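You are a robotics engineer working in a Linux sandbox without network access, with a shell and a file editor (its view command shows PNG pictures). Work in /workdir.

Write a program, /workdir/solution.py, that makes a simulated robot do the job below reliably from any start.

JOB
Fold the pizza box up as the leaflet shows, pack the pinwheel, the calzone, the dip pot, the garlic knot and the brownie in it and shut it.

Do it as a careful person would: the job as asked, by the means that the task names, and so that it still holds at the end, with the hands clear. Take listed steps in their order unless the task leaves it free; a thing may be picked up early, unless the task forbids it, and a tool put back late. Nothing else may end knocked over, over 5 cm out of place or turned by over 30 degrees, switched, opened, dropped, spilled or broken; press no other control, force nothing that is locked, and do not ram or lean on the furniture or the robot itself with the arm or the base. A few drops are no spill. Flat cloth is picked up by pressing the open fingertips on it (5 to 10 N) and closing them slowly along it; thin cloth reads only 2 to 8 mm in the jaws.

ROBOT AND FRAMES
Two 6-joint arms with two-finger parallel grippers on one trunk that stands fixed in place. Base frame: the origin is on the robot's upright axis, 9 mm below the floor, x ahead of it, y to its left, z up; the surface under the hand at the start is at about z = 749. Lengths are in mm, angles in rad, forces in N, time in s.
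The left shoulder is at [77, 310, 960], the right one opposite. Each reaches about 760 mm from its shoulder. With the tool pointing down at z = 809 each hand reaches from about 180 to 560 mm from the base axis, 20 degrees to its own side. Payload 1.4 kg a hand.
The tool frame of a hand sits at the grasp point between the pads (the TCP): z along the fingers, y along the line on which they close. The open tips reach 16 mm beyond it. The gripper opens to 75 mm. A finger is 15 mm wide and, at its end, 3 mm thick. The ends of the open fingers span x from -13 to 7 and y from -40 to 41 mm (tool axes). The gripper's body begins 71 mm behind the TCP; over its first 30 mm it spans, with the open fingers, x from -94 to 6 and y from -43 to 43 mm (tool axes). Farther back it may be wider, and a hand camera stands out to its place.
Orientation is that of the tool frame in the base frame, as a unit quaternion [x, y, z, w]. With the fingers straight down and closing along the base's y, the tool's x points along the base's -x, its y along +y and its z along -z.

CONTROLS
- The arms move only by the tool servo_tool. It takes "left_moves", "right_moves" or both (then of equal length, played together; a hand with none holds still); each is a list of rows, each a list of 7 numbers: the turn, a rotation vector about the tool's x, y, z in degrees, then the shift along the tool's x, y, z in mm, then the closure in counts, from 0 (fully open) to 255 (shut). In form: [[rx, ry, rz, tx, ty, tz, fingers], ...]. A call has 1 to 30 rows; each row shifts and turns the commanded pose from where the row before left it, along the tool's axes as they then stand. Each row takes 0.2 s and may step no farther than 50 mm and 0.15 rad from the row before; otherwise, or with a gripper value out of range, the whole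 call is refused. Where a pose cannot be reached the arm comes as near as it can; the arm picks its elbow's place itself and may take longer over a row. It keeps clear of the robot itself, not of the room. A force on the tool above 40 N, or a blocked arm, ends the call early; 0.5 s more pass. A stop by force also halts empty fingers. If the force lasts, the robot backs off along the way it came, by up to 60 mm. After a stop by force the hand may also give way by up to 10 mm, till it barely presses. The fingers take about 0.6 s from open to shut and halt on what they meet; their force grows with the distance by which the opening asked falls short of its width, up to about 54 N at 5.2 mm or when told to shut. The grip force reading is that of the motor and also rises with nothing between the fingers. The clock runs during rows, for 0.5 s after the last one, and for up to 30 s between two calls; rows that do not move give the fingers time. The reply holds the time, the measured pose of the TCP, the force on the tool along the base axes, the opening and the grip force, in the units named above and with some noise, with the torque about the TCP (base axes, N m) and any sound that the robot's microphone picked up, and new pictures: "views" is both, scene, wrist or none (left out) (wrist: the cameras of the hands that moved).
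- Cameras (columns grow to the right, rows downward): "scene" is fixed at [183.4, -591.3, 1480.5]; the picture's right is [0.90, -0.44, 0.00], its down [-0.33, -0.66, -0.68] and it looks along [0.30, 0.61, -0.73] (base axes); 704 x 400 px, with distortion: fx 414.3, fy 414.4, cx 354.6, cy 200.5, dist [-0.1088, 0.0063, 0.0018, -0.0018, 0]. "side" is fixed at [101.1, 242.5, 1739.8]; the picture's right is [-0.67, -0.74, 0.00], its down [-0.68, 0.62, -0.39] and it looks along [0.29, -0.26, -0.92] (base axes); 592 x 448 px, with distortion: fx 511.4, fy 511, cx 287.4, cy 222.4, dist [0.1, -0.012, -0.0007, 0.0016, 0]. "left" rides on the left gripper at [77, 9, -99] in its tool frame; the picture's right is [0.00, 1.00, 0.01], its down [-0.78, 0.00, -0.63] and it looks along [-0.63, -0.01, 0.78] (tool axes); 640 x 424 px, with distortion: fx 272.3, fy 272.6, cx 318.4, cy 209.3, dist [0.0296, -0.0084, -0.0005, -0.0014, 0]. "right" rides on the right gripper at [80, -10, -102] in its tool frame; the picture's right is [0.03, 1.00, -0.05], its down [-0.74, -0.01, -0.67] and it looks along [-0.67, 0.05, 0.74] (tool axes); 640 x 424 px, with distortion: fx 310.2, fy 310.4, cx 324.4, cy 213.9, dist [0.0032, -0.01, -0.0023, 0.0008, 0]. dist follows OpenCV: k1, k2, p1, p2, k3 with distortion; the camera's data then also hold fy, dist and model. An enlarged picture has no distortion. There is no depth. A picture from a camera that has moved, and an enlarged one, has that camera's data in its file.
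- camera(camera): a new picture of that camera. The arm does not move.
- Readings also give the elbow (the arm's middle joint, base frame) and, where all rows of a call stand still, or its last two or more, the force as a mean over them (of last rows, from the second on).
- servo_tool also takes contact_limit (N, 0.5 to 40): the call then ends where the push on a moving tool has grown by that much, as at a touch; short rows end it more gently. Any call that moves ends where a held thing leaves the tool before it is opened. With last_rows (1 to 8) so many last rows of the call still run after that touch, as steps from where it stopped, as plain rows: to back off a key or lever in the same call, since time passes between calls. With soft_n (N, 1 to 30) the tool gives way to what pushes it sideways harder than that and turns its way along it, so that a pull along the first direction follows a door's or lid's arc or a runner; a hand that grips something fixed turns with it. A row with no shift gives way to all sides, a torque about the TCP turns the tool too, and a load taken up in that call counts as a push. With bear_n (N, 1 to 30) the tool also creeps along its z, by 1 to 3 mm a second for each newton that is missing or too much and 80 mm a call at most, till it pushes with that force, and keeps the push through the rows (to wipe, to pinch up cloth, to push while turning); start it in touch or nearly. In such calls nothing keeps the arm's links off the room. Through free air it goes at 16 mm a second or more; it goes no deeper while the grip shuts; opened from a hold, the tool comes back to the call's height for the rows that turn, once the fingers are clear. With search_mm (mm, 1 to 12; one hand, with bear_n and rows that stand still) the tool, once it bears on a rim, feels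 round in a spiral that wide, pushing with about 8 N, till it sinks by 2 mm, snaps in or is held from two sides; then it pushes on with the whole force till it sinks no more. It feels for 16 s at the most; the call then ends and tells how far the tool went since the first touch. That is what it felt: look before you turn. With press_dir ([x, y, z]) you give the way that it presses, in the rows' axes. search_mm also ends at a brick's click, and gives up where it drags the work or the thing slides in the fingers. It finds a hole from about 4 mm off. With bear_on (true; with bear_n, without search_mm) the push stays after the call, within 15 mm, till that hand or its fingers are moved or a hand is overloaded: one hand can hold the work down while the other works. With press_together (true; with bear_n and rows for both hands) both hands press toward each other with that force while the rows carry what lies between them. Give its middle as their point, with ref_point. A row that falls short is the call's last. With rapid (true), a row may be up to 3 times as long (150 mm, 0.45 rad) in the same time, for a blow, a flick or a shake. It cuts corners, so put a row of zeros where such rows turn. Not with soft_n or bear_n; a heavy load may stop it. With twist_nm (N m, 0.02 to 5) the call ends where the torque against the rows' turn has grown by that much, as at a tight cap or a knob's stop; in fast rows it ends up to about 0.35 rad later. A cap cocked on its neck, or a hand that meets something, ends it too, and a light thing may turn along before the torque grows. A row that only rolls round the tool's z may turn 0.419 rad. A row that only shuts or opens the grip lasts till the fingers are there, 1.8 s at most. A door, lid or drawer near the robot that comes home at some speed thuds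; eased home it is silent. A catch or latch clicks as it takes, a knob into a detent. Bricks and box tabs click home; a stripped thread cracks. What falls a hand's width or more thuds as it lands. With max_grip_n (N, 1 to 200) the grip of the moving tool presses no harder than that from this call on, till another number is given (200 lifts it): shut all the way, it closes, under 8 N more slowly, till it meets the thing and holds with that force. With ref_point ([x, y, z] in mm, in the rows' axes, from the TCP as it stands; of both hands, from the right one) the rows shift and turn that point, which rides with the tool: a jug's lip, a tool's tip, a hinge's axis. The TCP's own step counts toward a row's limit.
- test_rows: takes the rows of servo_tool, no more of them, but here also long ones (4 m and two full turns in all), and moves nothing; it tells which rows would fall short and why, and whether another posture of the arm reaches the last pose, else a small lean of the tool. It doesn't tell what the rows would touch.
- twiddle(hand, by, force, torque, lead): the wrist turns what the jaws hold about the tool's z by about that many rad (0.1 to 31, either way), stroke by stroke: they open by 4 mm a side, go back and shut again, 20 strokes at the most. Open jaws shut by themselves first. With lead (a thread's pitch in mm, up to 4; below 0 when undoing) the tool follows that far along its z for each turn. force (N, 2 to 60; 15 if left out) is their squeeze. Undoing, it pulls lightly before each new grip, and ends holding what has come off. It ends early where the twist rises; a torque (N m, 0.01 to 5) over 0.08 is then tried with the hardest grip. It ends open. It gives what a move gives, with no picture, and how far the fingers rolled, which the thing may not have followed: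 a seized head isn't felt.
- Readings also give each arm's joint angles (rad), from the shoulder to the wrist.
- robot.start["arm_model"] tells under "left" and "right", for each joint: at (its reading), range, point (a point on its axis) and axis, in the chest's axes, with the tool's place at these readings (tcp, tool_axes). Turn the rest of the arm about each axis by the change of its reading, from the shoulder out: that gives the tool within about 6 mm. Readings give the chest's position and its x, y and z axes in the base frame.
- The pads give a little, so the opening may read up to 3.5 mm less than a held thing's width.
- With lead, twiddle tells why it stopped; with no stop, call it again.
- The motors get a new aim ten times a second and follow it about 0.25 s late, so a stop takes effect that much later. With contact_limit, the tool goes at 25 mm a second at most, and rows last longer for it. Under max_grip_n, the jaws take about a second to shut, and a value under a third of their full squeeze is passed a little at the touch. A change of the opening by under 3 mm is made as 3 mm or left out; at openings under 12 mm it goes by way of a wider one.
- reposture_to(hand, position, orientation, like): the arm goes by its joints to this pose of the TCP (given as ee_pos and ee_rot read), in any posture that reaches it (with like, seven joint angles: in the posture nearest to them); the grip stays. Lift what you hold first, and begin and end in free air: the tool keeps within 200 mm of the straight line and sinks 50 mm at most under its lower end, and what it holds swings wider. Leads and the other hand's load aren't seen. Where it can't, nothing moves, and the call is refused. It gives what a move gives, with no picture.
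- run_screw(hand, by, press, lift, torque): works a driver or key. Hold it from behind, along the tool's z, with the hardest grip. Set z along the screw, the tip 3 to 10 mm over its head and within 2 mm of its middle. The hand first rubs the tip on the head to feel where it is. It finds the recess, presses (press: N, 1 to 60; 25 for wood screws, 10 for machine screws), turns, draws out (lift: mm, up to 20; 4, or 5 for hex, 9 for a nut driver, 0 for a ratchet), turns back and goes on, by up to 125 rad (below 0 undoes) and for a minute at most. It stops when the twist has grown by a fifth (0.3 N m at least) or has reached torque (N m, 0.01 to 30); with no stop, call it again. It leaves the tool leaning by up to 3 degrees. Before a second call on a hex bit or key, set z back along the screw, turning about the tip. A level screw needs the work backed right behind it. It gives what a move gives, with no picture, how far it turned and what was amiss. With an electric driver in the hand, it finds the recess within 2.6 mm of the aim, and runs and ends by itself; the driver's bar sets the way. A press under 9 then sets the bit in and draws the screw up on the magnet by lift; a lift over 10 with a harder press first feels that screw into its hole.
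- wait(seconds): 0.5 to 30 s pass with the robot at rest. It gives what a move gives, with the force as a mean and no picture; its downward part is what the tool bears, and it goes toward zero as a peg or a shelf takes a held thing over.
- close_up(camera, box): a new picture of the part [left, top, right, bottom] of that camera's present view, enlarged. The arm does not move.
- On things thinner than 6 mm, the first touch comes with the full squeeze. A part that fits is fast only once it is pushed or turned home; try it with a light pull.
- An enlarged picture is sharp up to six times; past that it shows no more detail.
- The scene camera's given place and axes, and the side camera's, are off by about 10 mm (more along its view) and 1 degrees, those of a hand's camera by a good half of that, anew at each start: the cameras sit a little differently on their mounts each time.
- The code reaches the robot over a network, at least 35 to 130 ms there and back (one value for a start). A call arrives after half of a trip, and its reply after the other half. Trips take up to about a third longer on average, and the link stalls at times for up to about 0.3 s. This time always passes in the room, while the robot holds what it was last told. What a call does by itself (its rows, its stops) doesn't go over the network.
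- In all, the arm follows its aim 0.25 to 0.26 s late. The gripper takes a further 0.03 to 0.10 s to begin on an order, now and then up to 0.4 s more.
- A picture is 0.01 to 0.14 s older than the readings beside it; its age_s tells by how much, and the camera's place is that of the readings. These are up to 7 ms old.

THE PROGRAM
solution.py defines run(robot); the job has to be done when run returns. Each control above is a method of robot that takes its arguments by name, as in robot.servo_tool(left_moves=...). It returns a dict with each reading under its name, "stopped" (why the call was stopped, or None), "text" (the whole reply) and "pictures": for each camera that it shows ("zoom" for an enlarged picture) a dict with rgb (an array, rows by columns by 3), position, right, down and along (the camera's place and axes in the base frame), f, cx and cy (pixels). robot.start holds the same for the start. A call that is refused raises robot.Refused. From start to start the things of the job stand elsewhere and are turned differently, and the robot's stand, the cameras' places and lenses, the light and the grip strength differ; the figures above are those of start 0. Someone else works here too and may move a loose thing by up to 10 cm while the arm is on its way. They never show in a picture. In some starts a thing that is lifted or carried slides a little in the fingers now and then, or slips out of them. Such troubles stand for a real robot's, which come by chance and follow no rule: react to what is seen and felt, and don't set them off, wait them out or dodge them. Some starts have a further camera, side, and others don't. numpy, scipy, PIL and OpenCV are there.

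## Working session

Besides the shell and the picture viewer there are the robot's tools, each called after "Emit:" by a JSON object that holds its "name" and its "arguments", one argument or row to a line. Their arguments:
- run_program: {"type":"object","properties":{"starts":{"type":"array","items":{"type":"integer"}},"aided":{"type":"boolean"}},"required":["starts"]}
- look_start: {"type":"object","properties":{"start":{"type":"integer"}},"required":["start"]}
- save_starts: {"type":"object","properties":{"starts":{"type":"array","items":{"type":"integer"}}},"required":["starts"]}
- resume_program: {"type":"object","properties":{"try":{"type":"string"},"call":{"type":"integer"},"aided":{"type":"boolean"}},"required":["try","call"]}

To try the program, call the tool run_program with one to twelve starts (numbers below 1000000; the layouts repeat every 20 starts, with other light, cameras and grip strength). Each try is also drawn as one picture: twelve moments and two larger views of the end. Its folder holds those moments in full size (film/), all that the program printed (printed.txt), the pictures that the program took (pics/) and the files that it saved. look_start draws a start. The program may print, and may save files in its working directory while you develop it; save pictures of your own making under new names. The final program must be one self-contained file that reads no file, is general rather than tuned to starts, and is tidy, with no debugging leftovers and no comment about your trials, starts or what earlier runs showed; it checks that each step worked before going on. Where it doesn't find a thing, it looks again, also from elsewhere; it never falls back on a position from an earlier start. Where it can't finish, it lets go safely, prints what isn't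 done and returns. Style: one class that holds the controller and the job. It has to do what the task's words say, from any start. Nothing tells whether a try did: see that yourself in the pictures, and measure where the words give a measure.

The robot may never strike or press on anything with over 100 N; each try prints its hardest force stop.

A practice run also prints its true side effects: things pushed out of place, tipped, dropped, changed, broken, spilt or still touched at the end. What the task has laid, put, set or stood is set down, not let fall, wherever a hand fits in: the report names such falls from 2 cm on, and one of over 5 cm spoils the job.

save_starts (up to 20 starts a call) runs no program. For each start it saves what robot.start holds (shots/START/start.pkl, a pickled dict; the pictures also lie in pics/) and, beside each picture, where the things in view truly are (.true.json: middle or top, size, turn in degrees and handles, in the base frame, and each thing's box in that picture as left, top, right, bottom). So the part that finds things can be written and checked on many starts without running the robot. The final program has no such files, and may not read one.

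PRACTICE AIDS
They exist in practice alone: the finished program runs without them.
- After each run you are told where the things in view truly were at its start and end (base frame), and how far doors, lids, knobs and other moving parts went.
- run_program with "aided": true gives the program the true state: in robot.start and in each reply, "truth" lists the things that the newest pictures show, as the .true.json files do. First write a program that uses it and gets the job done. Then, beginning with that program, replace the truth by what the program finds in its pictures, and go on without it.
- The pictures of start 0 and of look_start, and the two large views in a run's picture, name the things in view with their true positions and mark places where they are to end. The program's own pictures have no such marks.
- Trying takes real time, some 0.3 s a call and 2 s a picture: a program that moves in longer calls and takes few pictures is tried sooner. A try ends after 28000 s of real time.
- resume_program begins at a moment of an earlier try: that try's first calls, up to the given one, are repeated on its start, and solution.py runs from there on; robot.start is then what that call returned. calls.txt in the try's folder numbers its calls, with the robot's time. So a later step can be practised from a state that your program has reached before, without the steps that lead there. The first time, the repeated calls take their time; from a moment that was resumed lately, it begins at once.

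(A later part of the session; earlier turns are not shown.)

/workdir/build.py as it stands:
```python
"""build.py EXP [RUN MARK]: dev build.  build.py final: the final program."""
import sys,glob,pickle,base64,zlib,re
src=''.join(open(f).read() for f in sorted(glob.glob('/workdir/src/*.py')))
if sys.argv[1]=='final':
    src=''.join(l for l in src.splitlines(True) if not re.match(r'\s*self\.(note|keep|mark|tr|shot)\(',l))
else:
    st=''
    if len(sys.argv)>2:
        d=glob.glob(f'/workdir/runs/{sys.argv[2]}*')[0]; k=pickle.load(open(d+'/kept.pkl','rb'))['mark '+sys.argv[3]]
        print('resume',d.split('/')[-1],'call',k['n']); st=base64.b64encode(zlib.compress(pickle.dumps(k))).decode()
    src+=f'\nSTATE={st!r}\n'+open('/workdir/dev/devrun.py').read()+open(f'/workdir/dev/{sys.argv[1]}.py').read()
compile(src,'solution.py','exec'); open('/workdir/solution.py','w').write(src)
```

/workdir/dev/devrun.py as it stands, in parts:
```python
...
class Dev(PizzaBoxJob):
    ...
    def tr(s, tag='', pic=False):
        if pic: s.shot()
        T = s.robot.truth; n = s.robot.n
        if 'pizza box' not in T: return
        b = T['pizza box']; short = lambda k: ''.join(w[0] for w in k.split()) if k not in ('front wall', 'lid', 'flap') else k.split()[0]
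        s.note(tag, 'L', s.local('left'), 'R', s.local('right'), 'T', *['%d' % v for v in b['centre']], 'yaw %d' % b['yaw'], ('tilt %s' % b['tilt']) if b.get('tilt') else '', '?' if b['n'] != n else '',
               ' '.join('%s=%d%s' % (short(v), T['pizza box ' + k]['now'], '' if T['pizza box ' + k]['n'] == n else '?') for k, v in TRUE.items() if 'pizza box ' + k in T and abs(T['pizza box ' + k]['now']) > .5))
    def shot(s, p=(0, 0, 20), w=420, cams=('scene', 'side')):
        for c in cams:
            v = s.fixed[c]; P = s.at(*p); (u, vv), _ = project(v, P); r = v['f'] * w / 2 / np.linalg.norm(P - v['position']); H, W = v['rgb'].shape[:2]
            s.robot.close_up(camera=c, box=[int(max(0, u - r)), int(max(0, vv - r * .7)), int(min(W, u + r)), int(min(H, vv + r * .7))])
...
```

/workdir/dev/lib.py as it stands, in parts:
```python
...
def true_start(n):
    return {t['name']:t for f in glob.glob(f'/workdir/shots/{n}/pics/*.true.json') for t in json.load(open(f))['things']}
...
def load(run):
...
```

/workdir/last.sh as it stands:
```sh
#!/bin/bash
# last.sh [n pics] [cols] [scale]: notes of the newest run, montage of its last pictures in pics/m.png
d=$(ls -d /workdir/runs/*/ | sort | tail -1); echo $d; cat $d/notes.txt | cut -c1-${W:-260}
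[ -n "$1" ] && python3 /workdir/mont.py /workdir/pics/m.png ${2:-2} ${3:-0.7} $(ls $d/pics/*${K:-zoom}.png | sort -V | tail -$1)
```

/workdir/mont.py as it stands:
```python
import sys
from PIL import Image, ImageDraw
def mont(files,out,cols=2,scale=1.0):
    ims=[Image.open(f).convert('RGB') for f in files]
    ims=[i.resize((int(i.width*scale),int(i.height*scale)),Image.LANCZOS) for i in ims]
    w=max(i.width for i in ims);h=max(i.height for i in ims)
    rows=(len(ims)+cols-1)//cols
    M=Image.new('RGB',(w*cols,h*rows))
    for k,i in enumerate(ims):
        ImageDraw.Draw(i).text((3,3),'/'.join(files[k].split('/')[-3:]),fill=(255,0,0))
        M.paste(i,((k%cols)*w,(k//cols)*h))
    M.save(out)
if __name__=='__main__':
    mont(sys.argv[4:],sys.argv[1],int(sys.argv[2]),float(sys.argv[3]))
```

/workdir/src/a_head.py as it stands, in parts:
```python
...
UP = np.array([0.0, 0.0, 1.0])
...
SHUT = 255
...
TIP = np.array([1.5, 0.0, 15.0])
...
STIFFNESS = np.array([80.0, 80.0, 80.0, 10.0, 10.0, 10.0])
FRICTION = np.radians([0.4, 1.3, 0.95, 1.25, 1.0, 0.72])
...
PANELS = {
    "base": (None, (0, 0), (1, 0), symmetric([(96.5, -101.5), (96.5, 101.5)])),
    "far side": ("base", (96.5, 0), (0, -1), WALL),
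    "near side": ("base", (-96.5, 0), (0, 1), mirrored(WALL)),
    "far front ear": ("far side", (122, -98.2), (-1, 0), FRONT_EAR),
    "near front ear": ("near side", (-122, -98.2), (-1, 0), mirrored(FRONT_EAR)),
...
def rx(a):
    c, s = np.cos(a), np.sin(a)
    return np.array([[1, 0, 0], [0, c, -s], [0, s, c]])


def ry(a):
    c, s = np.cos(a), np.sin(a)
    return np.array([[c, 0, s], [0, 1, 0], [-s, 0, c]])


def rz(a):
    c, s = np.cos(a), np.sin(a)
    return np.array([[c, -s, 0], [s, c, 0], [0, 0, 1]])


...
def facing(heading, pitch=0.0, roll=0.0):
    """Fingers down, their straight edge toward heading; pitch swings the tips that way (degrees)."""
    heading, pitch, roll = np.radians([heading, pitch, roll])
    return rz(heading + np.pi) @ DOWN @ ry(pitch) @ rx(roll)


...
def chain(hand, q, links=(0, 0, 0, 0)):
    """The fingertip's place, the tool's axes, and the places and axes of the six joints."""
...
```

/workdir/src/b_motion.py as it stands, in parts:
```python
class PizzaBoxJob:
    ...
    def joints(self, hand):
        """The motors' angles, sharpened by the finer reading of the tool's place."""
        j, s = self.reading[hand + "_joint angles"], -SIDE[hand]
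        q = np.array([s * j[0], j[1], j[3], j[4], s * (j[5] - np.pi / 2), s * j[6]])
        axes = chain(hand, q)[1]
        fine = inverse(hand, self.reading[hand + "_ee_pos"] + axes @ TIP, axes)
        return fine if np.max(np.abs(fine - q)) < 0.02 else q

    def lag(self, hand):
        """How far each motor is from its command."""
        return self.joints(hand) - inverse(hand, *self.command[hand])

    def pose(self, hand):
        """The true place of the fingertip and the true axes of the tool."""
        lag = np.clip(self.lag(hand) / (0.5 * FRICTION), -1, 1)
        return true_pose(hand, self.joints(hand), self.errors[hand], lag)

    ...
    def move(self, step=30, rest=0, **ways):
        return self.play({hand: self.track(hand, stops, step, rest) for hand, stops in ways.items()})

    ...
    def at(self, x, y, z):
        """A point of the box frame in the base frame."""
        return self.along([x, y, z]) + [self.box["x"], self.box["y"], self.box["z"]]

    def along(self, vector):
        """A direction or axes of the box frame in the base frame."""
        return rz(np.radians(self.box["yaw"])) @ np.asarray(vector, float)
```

View /workdir/start0/pics/000_scene.png

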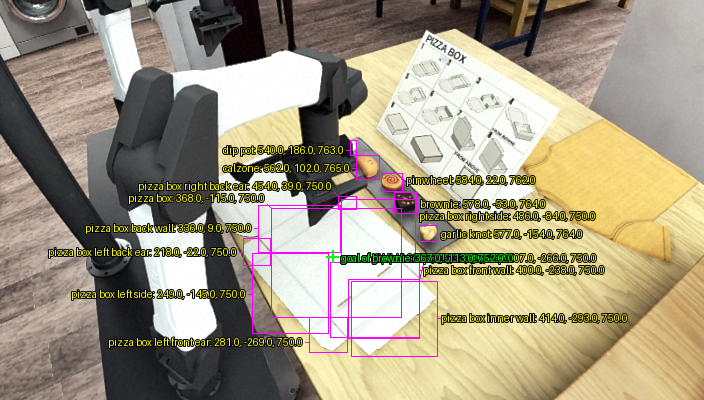

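```bash
cd /workdir && cat runs/010_start4/notes.txt | cut -c1-220; cat runs/011_start4/notes.txt | cut -c1-220; cat dev/x1.py; python3 -c "
import json
d=json.load(open('shots/4/pics/000_side.true.json'))
for t in d['things']: print(t)
print({k:v for k,v in d.items() if k!='things'})
"; ls runs/011_start4 runs/011_start4/pics
```

```text
[59 131s] above L [-3.7 29.7 58.1] R [114.6 -60.   62.7] T 344 -75 744 yaw 3   
[60 133s] low L [-2.6 31.3  6.9] R [115.8 -60.9  14.6] T 344 -75 744 yaw 3   
[61 135s] touch L [-1.5 30.9  3.4] R [115.5 -60.1   7.6] T 344 -75 744 yaw 3   
[62 136s] press L [-2.7 31.9 -0.4] R [115.6 -60.2   7.4] T 344 -75 744 yaw 3   
[62 136s] MARK press
[62 136s] [-6.30, 5.40, 22.2] [0.10, -0.70, 4.40]
[63 138s] push 2 L [-2.8 31.8 -0.4] R [114.  -60.5   6.9] T 344 -75 744 yaw 3   
[64 139s] push 3 L [-2.8 31.8 -0.4] R [112.  -61.1   7.1] T 344 -75 744 yaw 3   
[65 140s] push 4 L [-2.8 31.8 -0.4] R [110.7 -61.3   7. ] T 344 -75 744 yaw 3   
[66 141s] push 5 L [-2.8 31.8 -0.4] R [110.5 -61.3   7.3] T 344 -75 744 yaw 3   
[67 142s] push 6 L [-2.4 32.1 -0.4] R [110.3 -61.3   7.4] T 344 -75 744 yaw 3   
[69 144s] arc 5 L [-2.3 32.2 -0.4] R [108.8 -61.5   8.1] T 344 -75 744 yaw 3   
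[70 145s] arc 10 L [-2.3 32.2 -0.4] R [108.4 -61.8   8.3] T 344 -75 744 yaw 3   
[71 147s] arc 20 L [-2.5 31.9 -0.4] R [107.5 -62.4  13.1] T 344 -75 744 yaw 3   fs=5
[72 149s] arc 29 L [-2.7 31.7 -0.4] R [ 69.2 -66.7  18.9] T 343 -75 744 yaw 2   
[73 152s] arc 45 L [-2.8 31.5 -0.4] R [ 67.1 -69.3  28.4] T 343 -75 744 yaw 2   
[74 155s] arc 59 L [-2.8 31.5 -0.4] R [ 63.9 -67.3  35.5] T 343 -75 744 yaw 2   
[77 155s] MARK up
[63 138s] push 4 L [-3.1 31.6 -0.4] R [108.9 -60.2   9.7] T 344 -75 744 yaw 3   
[63 138s] [-4.8 -0.5 -3.6] [-6.60, -2.80, 3.00]
[64 139s] push 7 L [-3.2 31.6 -0.4] R [108.5 -60.6  10. ] T 344 -75 744 yaw 3   
[64 139s] [-6.2 -0.  -4.4] [-5.90, -2.50, 4.80]
[65 140s] push 9 L [-2.9 31.8 -0.4] R [107.9 -60.8  10.4] T 344 -75 744 yaw 3   
[65 140s] [-8.3 -0.1 -4.8] [13.4, 2.50, 3.50]
[66 141s] arc 20 L [-4.5 32.5 -0.2] R [ 99.4 -66.8  13.3] T 339 -75 744 yaw 1   fs=1
[66 141s] [-8.  -0.3  3.7] [14.0, 1.20, -4.30]
[67 143s] arc 40 L [-6.  32.3 -0.2] R [ 37.9 -70.   28.9] T 335 -75 744 yaw -1   
[67 143s] [-0.6  0.5  2.3] [10.0, 2.50, -3.60]
[68 147s] arc 59 L [-6.  32.3 -0.2] R [ 37.1 -72.5  33.9] T 335 -75 744 yaw -1   
[68 147s] [ 0.1  0.3 -0.3] [9.80, 1.70, -3.00]
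[69 150s] arc 80 L [-6.  32.3 -0.2] R [ 41.2 -69.9  37.4] T 335 -75 744 yaw -1   
[69 150s] [ 0.1  0.1 -0.5] [10.0, 1.80, -1.80]
[72 150s] MARK up
def experiment(j):
    if not STATE: j.calibrate(); j.mark('cal')
    j.grip={'left':SHUT,'right':0}
    RL=j.along(rx(np.radians(-42))@facing(180,0,0)); RR=j.along(ry(np.radians(6))@facing(270,-25)); F=RR[:,1]*37.5*np.sign(RR[0,1])
    j.swing(left=(j.at(0,30,60),RL),right=(j.at(152,-60,60)-F,RR),rest=2); j.tr('above')
    j.move(step=10,rest=2,left=[(j.at(0,30,10),RL)],right=[(j.at(152,-60,10)-F,RR)]); j.tr('low')
    j.move(step=5,rest=2,left=[(j.at(0,30,3),RL),(j.at(0,30,3),RL,-2*UP)],right=[(j.at(152,-60,3)-F,RR),(j.at(152,-60,3)-F,RR,-1*UP)]); j.tr('touch')
    j.move(step=5,rest=2,left=[(j.at(0,30,3),RL,-18*UP)]); j.tr('press'); j.mark('press')
    j.note(j.reading['left_contact_force'],j.reading['right_contact_force'])
    for f in (2,3,4,5,6):
        j.move(step=3,rest=2,right=[(j.at(147.3,-60,3)-F,RR,j.along([-f,0,-1]))]); j.tr('push %d'%f)
    j.look('right')
    for a in np.radians([5,10,20,30,45,60]):
        d=np.array([np.cos(a),0,np.sin(a)])
        j.move(step=3,rest=1,right=[(j.at(*([96.5,-60,3]+50.8*d))-F,RR,j.along(-4*d))]); j.tr('arc %d'%np.degrees(a))
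    j.shot((100,-70,30),300); j.look('right'); j.mark('up')
{'name': 'pizza box', 'centre': [344.0, -75.0, 744.0], 'size': [193.0, 203.0, 3.0], 'yaw': 3.0, 'tilt': 0, 'foot_top_z': [742.0, 745.0], 'box': [303, 213, 430, 338]}
{'name': 'pinwheel', 'centre': [575.0, 39.0, 755.0], 'size': [54.0, 54.0, 19.0], 'yaw': 5.0, 'tilt': 0, 'foot_top_z': [746.0, 765.0], 'box': [254, 203, 278, 227]}
{'name': 'pizza box inside', 'top': [344.0, -73.0, 745.0], 'size': [166.0, 166.0], 'yaw': 3.0}
{'name': 'calzone', 'centre': [559.0, -47.0, 757.0], 'size': [77.0, 46.0, 22.0], 'yaw': -98.0, 'tilt': 0, 'foot_top_z': [746.0, 768.0], 'box': [287, 190, 322, 218]}
{'name': 'dip pot', 'centre': [587.0, -142.0, 757.0], 'size': [53.0, 53.0, 22.0], 'yaw': -87.0, 'tilt': 0, 'foot_top_z': [746.0, 768.0], 'box': [318, 156, 342, 180]}
{'name': 'garlic knot', 'centre': [561.0, -227.0, 758.0], 'size': [39.0, 39.0, 24.0], 'yaw': -171.0, 'tilt': 0, 'foot_top_z': [746.0, 770.0], 'box': [358, 149, 376, 166]}
{'name': 'brownie', 'centre': [565.0, -312.0, 758.0], 'size': [41.0, 41.0, 24.0], 'yaw': -118.0, 'tilt': 0, 'foot_top_z': [746.0, 770.0], 'box': [384, 127, 407, 149]}
{'name': 'pizza box wall top', 'centre': [352.0, -230.0, 744.0], 'moves': 'turns', 'axis': [-1.0, -0.05, 0.0], 'pivot': [352.0, -227.0, 744.0], 'now': -0.0, 'shut_open': [90.0, 0.0], 'box': [393, 200, 449, 266]}
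{'name': 'pizza box inner wall', 'centre': [354.0, -259.0, 744.0], 'handles': [[355.0, -276.0, 744.0]], 'moves': 'turns', 'axis': [-1.0, -0.05, 0.0], 'pivot': [352.0, -234.0, 744.0], 'now': 0.0, 'shut_open': [90.0, 0.0], 'box': [396, 188, 466, 265]}
{'name': 'pizza box front wall', 'centre': [351.0, -202.0, 744.0], 'moves': 'turns', 'axis': [-1.0, -0.05, 0.0], 'pivot': [349.0, -176.0, 744.0], 'now': -0.0, 'shut_open': [90.0, 0.0], 'box': [375, 200, 448, 281]}
{'name': 'pizza box left front ear', 'centre': [229.0, -208.0, 744.0], 'handles': [[240.0, -230.0, 744.0]], 'moves': 'turns', 'axis': [-1.0, -0.05, 0.0], 'pivot': [227.0, -179.0, 744.0], 'now': -0.0, 'shut_open': [90.0, 0.0], 'box': [430, 267, 462, 300]}
{'name': 'pizza box lid flap', 'centre': [325.0, 292.0, 744.0], 'handles': [[325.0, 306.0, 744.0]], 'moves': 'turns', 'axis': [1.0, 0.05, 0.0], 'pivot': [326.0, 271.0, 744.0], 'now': 0.0, 'shut_open': [90.0, 0.0], 'box': [201, 336, 262, 414]}
{'name': 'pizza box right front ear', 'centre': [473.0, -196.0, 744.0], 'handles': [[470.0, -218.0, 744.0]], 'moves': 'turns', 'axis': [-1.0, -0.05, 0.0], 'pivot': [472.0, -166.0, 744.0], 'now': -0.0, 'shut_open': [90.0, 0.0], 'box': [361, 186, 393, 212]}
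{'name': 'pizza box left side', 'centre': [222.0, -81.0, 744.0], 'moves': 'turns', 'axis': [-0.05, 1.0, 0.0], 'pivot': [248.0, -79.0, 744.0], 'now': 0.0, 'shut_open': [90.0, 0.0], 'box': [358, 282, 445, 357]}
{'name': 'pizza box right side', 'centre': [466.0, -68.0, 744.0], 'moves': 'turns', 'axis': [0.05, -1.0, 0.0], 'pivot': [441.0, -70.0, 744.0], 'now': 0.0, 'shut_open': [90.0, 0.0], 'box': [291, 197, 374, 265]}
{'name': 'pizza box right lid wing', 'centre': [443.0, 184.0, 744.0], 'handles': [[457.0, 196.0, 744.0]], 'moves': 'turns', 'axis': [0.05, -1.0, 0.0], 'pivot': [423.0, 179.0, 744.0], 'now': 0.0, 'shut_open': [90.0, 0.0], 'box': [211, 277, 283, 332]}
{'time_s': 0.0}
runs/011_start4:
calls.txt
film
film.png
kept.pkl
log.pkl
notes.txt
pics
printed.txt
solution.py

runs/011_start4/pics:
092_zoom.json
092_zoom.png
093_zoom.json
093_zoom.png
094_right.json
094_right.png
```

```bash
cd /workdir && K='*' ./last.sh 3 2 0.8 >/dev/null; ls pics
```

```text
blank.png
f14.png
f17.png
f20.png
f23.png
f26.png
f29.png
f32.png
f33.png
f34.png
f35.png
f36.png
f37.png
f38.png
f39.png
f4.png
f41.png
f44.png
f47.png
f5.png
f50.png
f53.png
f56.png
f59.png
f60.png
f61.png
f62.png
f63.png
f64.png
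f65.png
f66.png
m.png
m1.png
m2.png
m3.png
```

View /workdir/pics/m.png

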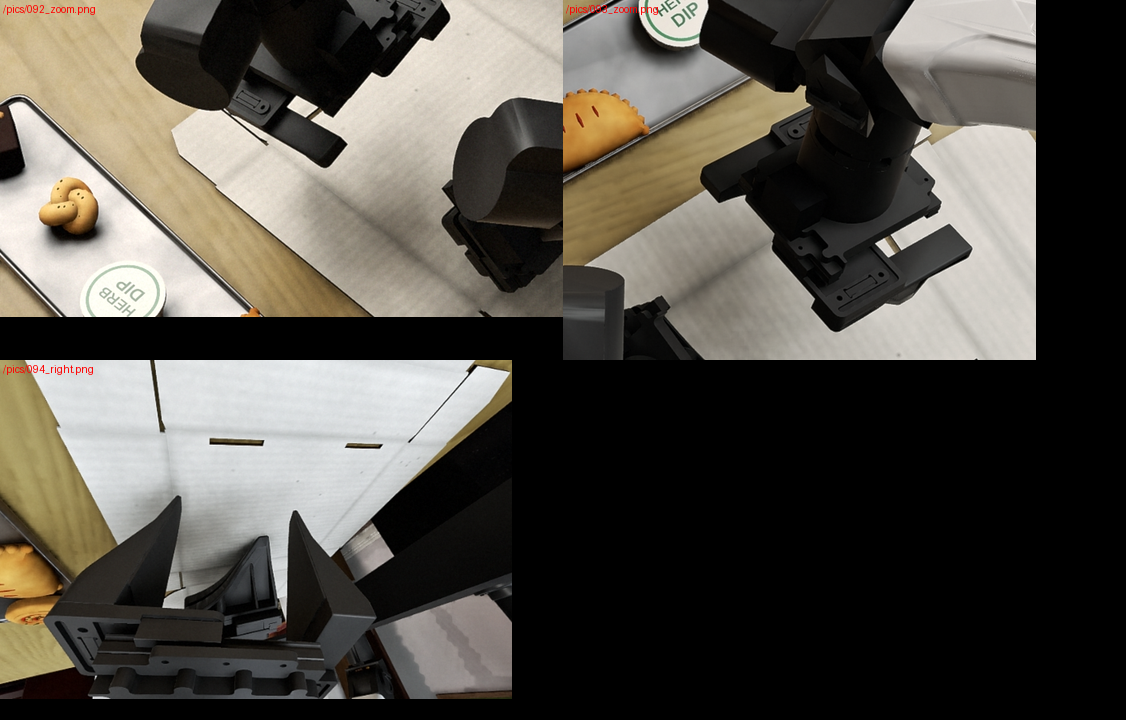

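```bash
cd /workdir && sed -i "s/'%s=%d%s' % (short(v)/'%s=%.1f%s' % (short(v)/; s/\['now'\]) > .5))/['now']) > .15))/" dev/devrun.py && cat > dev/x3.py <<'EOF'
def force(j,h):
    q=j.joints(h); tip,_,P,A=chain(h,q); J=np.cross(A,tip-P)/1000; w=1/(FRICTION*STIFFNESS)
    return rz(-np.radians(j.box['yaw']))@np.linalg.lstsq(J*w[:,None],-(j.lag(h)+j.bias[h])*STIFFNESS*w,rcond=None)[0]
def lift(j,tag,R,C,grip,E,out,L,f,hs):
    R=j.along(R); F=R@(np.array(C)-TIP); E=np.array(E,float); out=np.array(out,float); h='right'
    P=lambda v: j.at(*v)-F
    def tr(t):
        p,r=j.pose(h); j.tr(t+' C'+str(rz(-np.radians(j.box['yaw']))@(p+r@(np.array(C)-TIP)-j.at(0,0,0)))+' F'+str(force(j,h)))
    p,r=j.pose(h); j.move(right=[(p+[0,0,60],r)])
    j.grip[h]=grip
    j.move(right=[(P(E+8*out+[0,0,60]),R)])
    j.move(step=10,rest=1,right=[(P(E+8*out+[0,0,5]),R),(P(E+8*out),R,-1*UP)]); tr(tag+' down')
    j.move(step=3,rest=2,right=[(P(E),R,j.along(-f*out-1*UP))]); tr('push')
    for z in hs:
        a=np.arcsin(z/L); d=out*np.cos(a)+UP*np.sin(a)
        j.move(step=3,right=[(P(E-L*out+L*d),R,j.along(-f*d))]); tr('z%d'%z)
        if np.dot(rz(-np.radians(j.box['yaw']))@(j.pose(h)[0]+F-j.at(*(E-L*out))),d)<L-10: break
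    j.shot(E-20*out,250,('scene',))
    p,r=j.pose(h); j.move(step=10,right=[(p+j.along(40*out),r)]); tr('off')
def experiment(j):
    lift(j,'edge',facing(90,3),(7,0,16),SHUT,(0,-207.8,0),(0,-1,0),80,5,(3,6,10,15,20,30,40,50))
    lift(j,'pad',rx(np.radians(10))@facing(180,0),(1.5,-37.5,16),0,(0,-207.8,0),(0,-1,0),80,5,(3,6,10,15,20,30,40,50))
    lift(j,'ear',rx(np.radians(10))@facing(180,0),(1.5,-37.5,16),0,(118,-157.6,0),(0,-1,0),59,4,(3,6,10,15,20,30,40,50))
EOF
python3 build.py x3 010 press
```

```text
resume 010_start4 call 62
```

Emit:
{"name": "resume_program", "arguments": {
  "try": "010_start4",
  "call": 62,
  "aided": true
}}

```text
start 4: the program ran to its end; ended at 189 s after 35 calls; force stops 0; side effects: pizza box is still touched; picture: runs/012_start4/film.png
truly, at the start (base frame, mm): pizza box middle [344.0, -75.0, 744.0], turned 3.0 degrees; pinwheel middle [575.0, 39.0, 755.0], turned 5.0 degrees; pizza box inside top [344.0, -73.0, 745.0], turned 3.0 degrees; calzone middle [559.0, -47.0, 757.0], turned -98.0 degrees; dip pot middle [587.0, -142.0, 757.0], turned -87.0 degrees; garlic knot middle [561.0, -227.0, 758.0], turned -171.0 degrees; brownie middle [565.0, -312.0, 758.0], turned -118.0 degrees; pizza box wall top middle [352.0, -230.0, 744.0], turned to -0.0 degrees (shut 90.0, open 0.0); pizza box inner wall middle [354.0, -259.0, 744.0], turned to 0.0 degrees (shut 90.0, open 0.0); pizza box front wall middle [351.0, -202.0, 744.0], turned to -0.0 degrees (shut 90.0, open 0.0); pizza box left front ear middle [229.0, -208.0, 744.0], turned to -0.0 degrees (shut 90.0, open 0.0); pizza box lid flap middle [325.0, 292.0, 744.0], turned to 0.0 degrees (shut 90.0, open 0.0); pizza box right front ear middle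 [473.0, -196.0, 744.0], turned to -0.0 degrees (shut 90.0, open 0.0); pizza box left side middle [222.0, -81.0, 744.0], turned to 0.0 degrees (shut 90.0, open 0.0); pizza box right side middle [466.0, -68.0, 744.0], turned to 0.0 degrees (shut 90.0, open 0.0); pizza box right lid wing middle [443.0, 184.0, 744.0], turned to 0.0 degrees (shut 90.0, open 0.0)
truly, at the end (base frame, mm): pizza box middle [345.0, -75.0, 744.0], turned 3.0 degrees; pinwheel middle [575.0, 39.0, 755.0], turned 5.0 degrees; pizza box inside top [344.0, -73.0, 745.0], turned 3.0 degrees; calzone middle [559.0, -47.0, 757.0], turned -98.0 degrees; dip pot middle [587.0, -142.0, 757.0], turned -87.0 degrees; garlic knot middle [561.0, -227.0, 758.0], turned -171.0 degrees; brownie middle [565.0, -312.0, 758.0], turned -118.0 degrees; pizza box right front ear middle [473.0, -196.0, 744.0], turned to 1.1 degrees (shut 90.0, open 0.0); pizza box back wall middle [338.0, 52.0, 744.0], turned to 0.0 degrees (shut 90.0, open 0.0); pizza box wall top middle [353.0, -231.0, 744.0], turned to -0.3 degrees (shut 90.0, open 0.0); pizza box front wall middle [351.0, -202.0, 744.0], turned to 0.3 degrees (shut 90.0, open 0.0); pizza box inner wall middle [354.0, -259.0, 744.0], turned to -0.0 degrees (shut 90.0, open 0.0); pizza box right side middle [467.0, -68.0, 744.0], turned to 0.0 degrees (shut 90.0, open 0.0); pizza box left side middle [223.0, -81.0, 744.0], turned to 0.0 degrees (shut 90.0, open 0.0); baking tray middle [575.0, -134.0, 746.0], turned -93.0 degrees; pizza box right back ear middle [460.0, 58.0, 744.0], turned to 0.0 degrees (shut 90.0, open 0.0)
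truly, parts that move: pizza box wall top turns from 90 (shut) to 0 (open) degrees: -0 at the start, -0.3 to 10.2 on the way, -0.3 at the end; pizza box inner wall turns from 90 (shut) to 0 (open) degrees: 0 at the start, 0 to 9.1 on the way, -0 at the end; pizza box front wall turns from 90 (shut) to 0 (open) degrees: -0 at the start, -0 to 14.6 on the way, 0.3 at the end; pizza box left front ear turns from 90 (shut) to 0 (open) degrees: -0 at the start, -0 to -0 on the way, 0 at the end; pizza box lid flap turns from 90 (shut) to 0 (open) degrees: 0 at the start, 0 to 0 on the way, 0 at the end; pizza box right front ear turns from 90 (shut) to 0 (open) degrees: -0 at the start, -0 to 3.3 on the way, 1.1 at the end; pizza box left side turns from 90 (shut) to 0 (open) degrees: 0 at the start, 0 to 0 on the way, 0 at the end; pizza box right side turns from 90 (shut) to 0 (open) degrees: 0 at the start, 0 to 0 on the way, 0 at the end
```

```bash
cd /workdir && ./last.sh 3 3 0.6 | sed 's/ L \[.*\] T / T /'
```

```text
/workdir/runs/012_start4/
[65 146s] edge down C[  -1.9 -213.8    1.1] F[ 1.   0.9 -6.3] T 344 -75 744 yaw 3   
[66 147s] push C[   0.1 -206.3    1.6] F[ 1.2  6.2 -7.4] T 344 -75 744 yaw 3   
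[67 148s] z3 C[  -0.9 -206.3    1.7] F[-0.5  3.8  1. ] T 344 -75 744 yaw 3   
[68 149s] z6 C[  -1.6 -206.3    2.5] F[-0.7  2.8  4.6] T 344 -75 744 yaw 3   front=0.6
[69 150s] z10 C[  -5.8 -197.6    8.3] F[-0.4  0.7  5.1] T 344 -75 744 yaw 3   front=1.0 wt=0.3
[70 152s] z15 C[  -9.3 -189.7   15.1] F[-0.1 -0.7  3.3] T 344 -75 744 yaw 3   front=1.0 wt=0.3
[72 153s] off C[  -8.6 -228.    16.3] F[-1.1 -1.5  2.5] T 344 -75 744 yaw 3   front=1.0 wt=0.3
[75 160s] pad down C[  -1.8 -216.2    0.7] F[-0.3  1.  -7.7] T 344 -75 744 yaw 3   front=1.0 wt=0.3
[76 162s] push C[  -2.2 -206.2    0.6] F[ 0.8  5.6 -3. ] T 344 -75 744 yaw 3   front=1.0 wt=0.3
[77 162s] z3 C[  -3.2 -206.7    0.8] F[0.3 3.7 4.2] T 344 -75 744 yaw 3   front=1.0 wt=0.3
[78 164s] z6 C[  -3.3 -206.6    2.6] F[0.5 3.5 5.2] T 344 -75 744 yaw 3   front=1.8 wt=0.3
[79 165s] z10 C[  -3.1 -206.7    6.6] F[0.4 3.3 5.7] T 344 -75 744 yaw 3   front=3.2 wt=1.2 iw=0.9
[80 166s] z15 C[  -3.4 -206.2   10.5] F[0.3 3.3 5.5] T 344 -75 744 yaw 3   front=4.4 wt=2.2 iw=1.7
[81 167s] z20 C[  -2.9 -205.3   16. ] F[0.4 3.6 4.1] T 344 -75 744 yaw 3   front=6.3 wt=3.4 iw=2.9
[82 169s] z30 C[  -3.1 -203.7   23.8] F[0.3 3.6 4.9] T 344 -75 744 yaw 3   front=8.8 wt=5.4 iw=4.7
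[83 171s] z40 C[  -3.4 -200.9   32.2] F[0.5 3.5 6.2] T 344 -75 744 yaw 3   front=11.4 wt=7.6 iw=6.6
[84 173s] z50 C[  -3.1 -196.5   41.6] F[0.3 4.7 5.5] T 344 -75 744 yaw 3   front=14.6 wt=10.2 iw=9.1
[86 175s] off C[  -3.9 -235.1   41.4] F[-0.4 -1.3  1.8] T 344 -75 744 yaw 3   front=0.3 wt=-0.3
[89 179s] ear down C[ 117.9 -166.7    0.6] F[ 0.   1.4 -5.4] T 344 -75 744 yaw 3   front=0.3 wt=-0.3
[90 181s] push C[ 118.8 -156.5    2. ] F[ 0.8  4.8 -2.3] T 345 -75 744 yaw 3   front=0.3 wt=-0.3
[91 182s] z3 C[ 118.7 -157.     2.2] F[-0.8  3.4 -0.2] T 345 -75 744 yaw 3   front=0.3 wt=-0.3
[92 183s] z6 C[ 117.9 -157.     2.5] F[-0.5  3.2  1.5] T 345 -75 744 yaw 3   front=0.3 wt=-0.3
[93 184s] z10 C[ 117.3 -156.7    3.5] F[-0.1  3.   3.2] T 345 -75 744 yaw 3   ffe=1.1 front=0.3 wt=-0.3
[94 185s] z15 C[ 116.5 -156.5    6. ] F[-0.4  3.   3.2] T 345 -75 744 yaw 3   ffe=3.3 front=0.3 wt=-0.3
[95 187s] z20 C[ 117.9 -141.4   10.5] F[-0.1  0.1  5.4] T 345 -75 744 yaw 3   ffe=1.1 front=0.3 wt=-0.3
[97 189s] off C[ 114.3 -180.3    6.2] F[-0.3 -1.4  2.7] T 345 -75 744 yaw 3   ffe=1.1 front=0.3 wt=-0.3
```

View /workdir/pics/m.png

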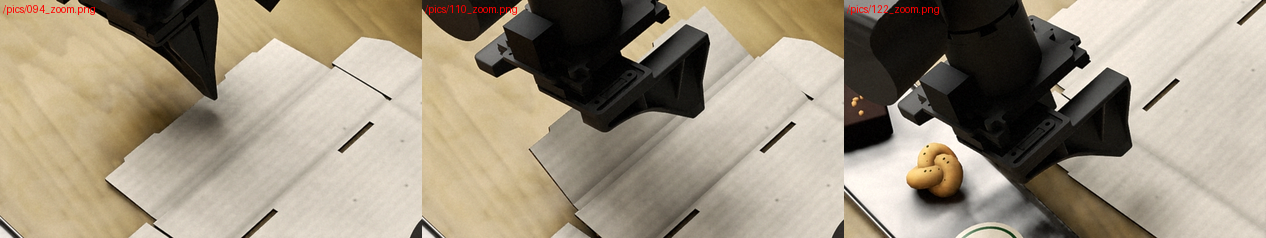

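```bash
cd /workdir && cat >> dev/devrun.py <<'EOF'
def force(j,h):
    q=j.joints(h); tip,_,P,A=chain(h,q); J=np.cross(A,tip-P)/1000; w=1/(FRICTION*STIFFNESS)
    return rz(-np.radians(j.box['yaw']))@np.linalg.lstsq(J*w[:,None],-(j.lag(h)+j.bias[h])*STIFFNESS*w,rcond=None)[0]
EOF
cat > dev/x3.py <<'EOF'
def lift(j,tag,R,C,grip,E,out,L,f,angles):
    R=j.along(R); F=R@(np.array(C)-TIP); E=np.array(E,float); out=np.array(out,float); h='right'
    P=lambda v: j.at(*v)-F
    def tr(t):
        p,r=j.pose(h); j.tr(t+' C'+str(rz(-np.radians(j.box['yaw']))@(p+r@(np.array(C)-TIP)-j.at(0,0,0)))+' F'+str(force(j,h)))
    p,r=j.pose(h); j.move(right=[(p+[0,0,60],r)])
    j.grip[h]=grip
    j.move(right=[(P(E+8*out+[0,0,80]),R)])
    j.move(step=10,rest=1,right=[(P(E+8*out+[0,0,5]),R),(P(E+8*out),R,-1*UP)]); tr(tag+' down')
    j.move(step=3,rest=2,right=[(P(E),R,j.along(-(f+2)*out-2*UP)),(P(E),R,j.along(-(f+2)*out-5*UP))]); tr('push')
    for z in angles:
        a=np.radians(z); d=out*np.cos(a)+UP*np.sin(a)
        j.move(step=3,right=[(P(E-L*out+L*d),R,j.along(-f*d))]); tr('a%d'%z)
        if np.linalg.norm(j.pose(h)[0]+F-j.at(*(E-L*out)))<L-10: break
    j.shot(E-20*out,250,('scene',))
    p,r=j.pose(h); j.move(step=10,right=[(p+j.along(30*d),r)]); tr('off'); j.robot.wait(seconds=10); tr('later')
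def experiment(j):
    lift(j,'ear',rx(np.radians(10))@facing(180,0),(1.5,-37.5,16),0,(118,-157.6,0),(0,-1,0),59,4,(10,20,30,45,60,75,90))
    lift(j,'near',ry(np.radians(-10))@facing(270,0),(1.5,37.5,16),0,(-147.3,-60,0),(-1,0,0),51,6,(10,20,30,45,60,75,90))
    lift(j,'front',rx(np.radians(10))@facing(180,0),(1.5,-37.5,16),0,(0,-207.8,0),(0,-1,0),78,5,(10,20,30,45,60,75,90))
EOF
python3 - <<'EOF'
exec(open('/workdir/dev/lib.py').read())
print(facing(270),facing(180))
EOF
python3 build.py x3 010 press
```

```text
[[-0. -1.  0.]
 [-1.  0.  0.]
 [ 0.  0. -1.]] [[-1.  0.  0.]
 [ 0.  1.  0.]
 [ 0.  0. -1.]]
resume 010_start4 call 62
```

Emit:
{"name": "resume_program", "arguments": {
  "try": "010_start4",
  "call": 62,
  "aided": true
}}

```text
start 4: the program ran to its end; ended at 263 s after 38 calls; force stops 0; side effects: pizza box is still touched; picture: runs/013_start4/film.png
truly, at the start (base frame, mm): pizza box middle [344.0, -75.0, 744.0], turned 3.0 degrees; pinwheel middle [575.0, 39.0, 755.0], turned 5.0 degrees; pizza box inside top [344.0, -73.0, 745.0], turned 3.0 degrees; calzone middle [559.0, -47.0, 757.0], turned -98.0 degrees; dip pot middle [587.0, -142.0, 757.0], turned -87.0 degrees; garlic knot middle [561.0, -227.0, 758.0], turned -171.0 degrees; brownie middle [565.0, -312.0, 758.0], turned -118.0 degrees; pizza box wall top middle [352.0, -230.0, 744.0], turned to -0.0 degrees (shut 90.0, open 0.0); pizza box inner wall middle [354.0, -259.0, 744.0], turned to 0.0 degrees (shut 90.0, open 0.0); pizza box front wall middle [351.0, -202.0, 744.0], turned to -0.0 degrees (shut 90.0, open 0.0); pizza box left front ear middle [229.0, -208.0, 744.0], turned to -0.0 degrees (shut 90.0, open 0.0); pizza box lid flap middle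 [325.0, 292.0, 744.0], turned to 0.0 degrees (shut 90.0, open 0.0); pizza box right front ear middle [473.0, -196.0, 744.0], turned to -0.0 degrees (shut 90.0, open 0.0); pizza box left side middle [222.0, -81.0, 744.0], turned to 0.0 degrees (shut 90.0, open 0.0); pizza box right side middle [466.0, -68.0, 744.0], turned to 0.0 degrees (shut 90.0, open 0.0); pizza box right lid wing middle [443.0, 184.0, 744.0], turned to 0.0 degrees (shut 90.0, open 0.0)
truly, at the end (base frame, mm): pizza box middle [345.0, -75.0, 744.0], turned 3.0 degrees; pinwheel middle [575.0, 39.0, 755.0], turned 5.0 degrees; pizza box inside top [345.0, -73.0, 745.0], turned 3.0 degrees; calzone middle [559.0, -47.0, 757.0], turned -98.0 degrees; dip pot middle [587.0, -142.0, 757.0], turned -87.0 degrees; garlic knot middle [561.0, -227.0, 758.0], turned -171.0 degrees; brownie middle [565.0, -312.0, 758.0], turned -118.0 degrees; pizza box inner wall middle [354.0, -259.0, 744.0], turned to -0.0 degrees (shut 90.0, open 0.0); pizza box wall top middle [353.0, -231.0, 744.0], turned to -0.0 degrees (shut 90.0, open 0.0); pizza box front wall middle [351.0, -202.0, 744.0], turned to 0.0 degrees (shut 90.0, open 0.0); pizza box back wall middle [338.0, 52.0, 744.0], turned to 0.0 degrees (shut 90.0, open 0.0); pizza box right side middle [467.0, -69.0, 744.0], turned to 0.0 degrees (shut 90.0, open 0.0); pizza box left side middle [223.0, -81.0, 744.0], turned to 0.0 degrees (shut 90.0, open 0.0); pizza box right front ear middle [473.0, -192.0, 759.0], turned to 32.0 degrees (shut 90.0, open 0.0); pizza box left front ear middle [229.0, -209.0, 744.0], turned to -0.0 degrees (shut 90.0, open 0.0); pizza box right back ear middle [460.0, 58.0, 744.0], turned to 0.0 degrees (shut 90.0, open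 0.0)
truly, parts that move: pizza box wall top turns from 90 (shut) to 0 (open) degrees: -0 at the start, -0 to -0 on the way, -0 at the end; pizza box inner wall turns from 90 (shut) to 0 (open) degrees: 0 at the start, 0 to 0 on the way, -0 at the end; pizza box front wall turns from 90 (shut) to 0 (open) degrees: -0 at the start, -0 to -0 on the way, 0 at the end; pizza box left front ear turns from 90 (shut) to 0 (open) degrees: -0 at the start, -0 to -0 on the way, -0 at the end; pizza box lid flap turns from 90 (shut) to 0 (open) degrees: 0 at the start, 0 to 0 on the way, 0 at the end; pizza box right front ear turns from 90 (shut) to 0 (open) degrees: -0 at the start, -0 to 69.1 on the way, 32 at the end; pizza box left side turns from 90 (shut) to 0 (open) degrees: 0 at the start, 0 to 0 on the way, 0 at the end; pizza box right side turns from 90 (shut) to 0 (open) degrees: 0 at the start, 0 to 0 on the way, 0 at the end
```

```bash
cd /workdir && ./last.sh 3 3 0.6 | sed 's/ L \[.*\] T / T /'
```

```text
/workdir/runs/013_start4/
[65 143s] ear down C[ 117.9 -164.7    0.7] F[ 0.   0.8 -6.9] T 344 -75 744 yaw 3   
[66 145s] push C[ 117.9 -155.6    0.8] F[ 0.6  6.2 -6. ] T 344 -75 744 yaw 3   
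[67 146s] a10 C[ 117.4 -156.7    3.1] F[-0.2  2.6  4.7] T 344 -75 744 yaw 3   ffe=1.7
[68 148s] a20 C[ 117.3 -155.8   11.9] F[-0.3  2.8  5.1] T 344 -75 744 yaw 3   ffe=10.3
[69 150s] a30 C[ 117.2 -153.9   20.5] F[0.2 3.3 3.4] T 344 -75 744 yaw 3   ffe=18.4
[70 153s] a45 C[ 116.9 -148.5   31.7] F[-0.1  4.   3.4] T 344 -75 744 yaw 3   ffe=30.7
[71 155s] a60 C[ 117.4 -140.1   42.5] F[-0.2  3.8  3.1] T 344 -75 744 yaw 3   ffe=44.0
[72 158s] a75 C[ 117.1 -130.    51.3] F[-0.2  3.6  2. ] T 344 -75 744 yaw 3   ffe=57.2
[73 161s] a90 C[ 116.8 -119.    56.7] F[-1.1  3.7 -3.4] T 344 -75 744 yaw 3   ffe=69.0
[75 162s] off C[ 116.4 -119.2   83.1] F[ 0.2 -1.1  5.8] T 344 -75 744 yaw 3   ffe=32.0
[76 162s] later C[ 116.4 -119.2   83.1] F[ 0.2 -1.1  5.8] T 344 -75 744 yaw 3   ffe=32.0
[79 177s] !! None [right hand out of reach, approached as far as the arm can: row 1 (row 1: the arm would meet the robot's body; short by 3.0 mm and 0.017 rad)]
[79 178s] near down C[-154.9  -61.6   76.1] F[ 18.4  -0.2 -66.3] T 344 -75 744 yaw 3   ffe=32.0?
[81 185s] push C[-106.2  -38.    80.2] F[ 26.1   4.5 -55.6] T 344 -75 744 yaw 3   ffe=32.0?
[83 193s] a10 C[-111.4  -44.    89.4] F[ 22.5   4.3 -53.4] T 344 -75 744 yaw 3   ffe=32.0?
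[84 199s] a20 C[-112.9  -45.6   95.8] F[ 21.8   3.9 -53.8] T 344 -75 744 yaw 3   ffe=32.0?
[85 206s] a30 C[-112.8  -46.5  102.4] F[ 21.    3.7 -53.7] T 345 -75 744 yaw 3   ffe=32.0
[86 212s] a45 C[-114.4  -49.5  110. ] F[ 20.5   2.2 -57.1] T 345 -75 744 yaw 3   ffe=32.0
[87 217s] a60 C[-112.2  -52.9  115.4] F[ 19.3   0.7 -59. ] T 345 -75 744 yaw 3   ffe=32.0
[88 222s] a75 C[-109.   -57.7  118.7] F[ 17.5  -0.9 -56.8] T 345 -75 744 yaw 3   ffe=32.0
[89 228s] a90 C[-107.1  -60.7  118.5] F[ 15.3  -2.1 -57.1] T 345 -75 744 yaw 3   ffe=32.0?
[91 230s] off C[-100.5  -57.   219.2] F[  9.6  -0.9 -46.8] T 345 -75 744 yaw 3   ffe=32.0
[92 230s] later C[-100.5  -57.   219.2] F[  9.6  -0.9 -46.8] T 345 -75 744 yaw 3   ffe=32.0
[93 230s] !! None [right hand out of reach, approached as far as the arm can: row 2 (row 2: joint 4 at its end (1 is at the shoulder); short by 36.0 mm and 0.017 rad)]
[95 247s] front down C[   4.1 -210.7    3.3] F[-0.3 -0.3 -8.1] T 345 -75 744 yaw 3   ffe=32.0
[96 249s] push C[   3.9 -205.5    3.2] F[ -0.    7.2 -11.3] T 345 -75 744 yaw 3   ffe=32.0
[97 250s] a10 C[  -1.9 -186.5   11.4] F[-0.2 -0.4  2.3] T 345 -75 744 yaw 3   ffe=32.0
[99 252s] off C[  -1.1 -211.4   17. ] F[ 0.8 -2.9  5.7] T 345 -75 744 yaw 3   ffe=32.0
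[100 252s] later C[  -1.1 -211.4   17. ] F[ 0.8 -2.9  5.7] T 345 -75 744 yaw 3   ffe=32.0
```

View /workdir/pics/m.png

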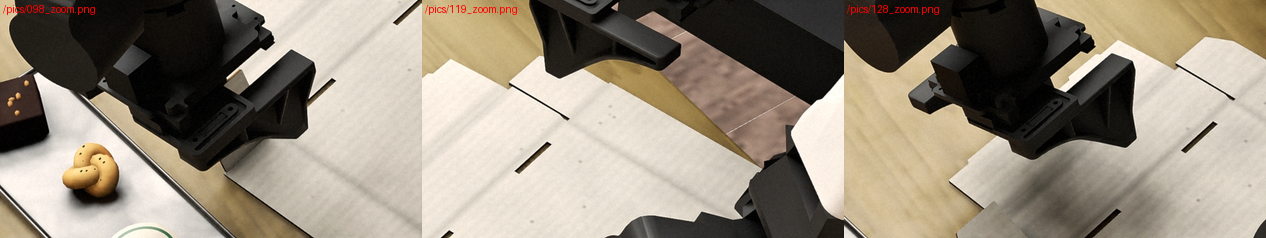

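```bash
cd /workdir && cat > dev/layouts.py <<'EOF'
exec(open('/workdir/dev/lib.py').read())
S=0.30; W,H=420,230; ims=[]
for n in range(20):
    T=true_start(n); T2=true_start(n+20); T={**T2,**T}; b=T['pizza box']
    im=np.full((H,W,3),255,np.uint8); px=lambda p:np.int32([(W/2-(p[1]-50)*S),H-(p[0])*S])
    R=rz(np.radians(b['yaw']))[:2,:2]
    for k,v in PANELS.items(): cv2.polylines(im,[np.array([px(R@p+b['centre'][:2]) for p in v[3]])],True,(0,0,0),1)
    F=[T[k] for k in ('pinwheel','calzone','dip pot','garlic knot','brownie') if k in T]
    for f in F: cv2.circle(im,tuple(px(f['centre'])),int(f['size'][0]/2*S),(0,120,255),-1)
    t=T.get('baking tray')
    if t:
        r=rz(np.radians(t['yaw']))[:2,:2]; cv2.polylines(im,[np.array([px(r@(np.array(s)*t['size'][:2]/2)+t['centre'][:2]) for s in ((1,1),(1,-1),(-1,-1),(-1,1))])],True,(128,128,128),1)
    for y in (300,-300): cv2.circle(im,tuple(px((60,y))),5,(255,0,0),-1); cv2.circle(im,tuple(px((60,y))),int(500*S),(255,200,200),1)
    cv2.line(im,tuple(px((130,350))),tuple(px((130,-350))),(255,0,0),1); cv2.rectangle(im,(0,0),(W-1,H-1),(0,0,0))
    cv2.putText(im,'%d: %d %d %d'%(n,*b['centre'][:2],b['yaw']),(4,14),0,0.45,(0,0,200),1); ims.append(im)
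    print(n,b['centre'],b['yaw'],t and (t['centre'],t['size'],t['yaw']))
cv2.imwrite('/workdir/pics/m.png',np.vstack([np.hstack(ims[i:i+4]) for i in range(0,20,4)]))
EOF
python3 dev/layouts.py
```

```text
0 [368.0, -115.0, 750.0] 14.0 None
1 [339.0, -169.0, 741.0] 5.0 None
2 [340.0, 48.0, 750.0] 16.0 None
3 [312.0, -59.0, 732.0] 7.0 None
4 [344.0, -75.0, 744.0] 3.0 None
5 [319.0, -13.0, 743.0] 2.0 None
6 [322.0, -16.0, 748.0] 9.0 None
7 [386.0, -83.0, 740.0] 7.0 None
8 [290.0, -203.0, 733.0] -6.0 None
9 [328.0, -105.0, 750.0] -16.0 None
10 [437.0, -101.0, 738.0] 6.0 None
11 [371.0, -123.0, 739.0] -12.0 None
12 [275.0, -63.0, 745.0] -4.0 None
13 [389.0, 25.0, 745.0] 9.0 None
14 [294.0, -97.0, 735.0] 11.0 None
15 [303.0, -4.0, 740.0] -21.0 None
16 [371.0, -33.0, 734.0] 22.0 None
17 [318.0, -88.0, 743.0] 9.0 None
18 [383.0, -59.0, 747.0] 12.0 None
19 [330.0, -159.0, 748.0] 6.0 None
```

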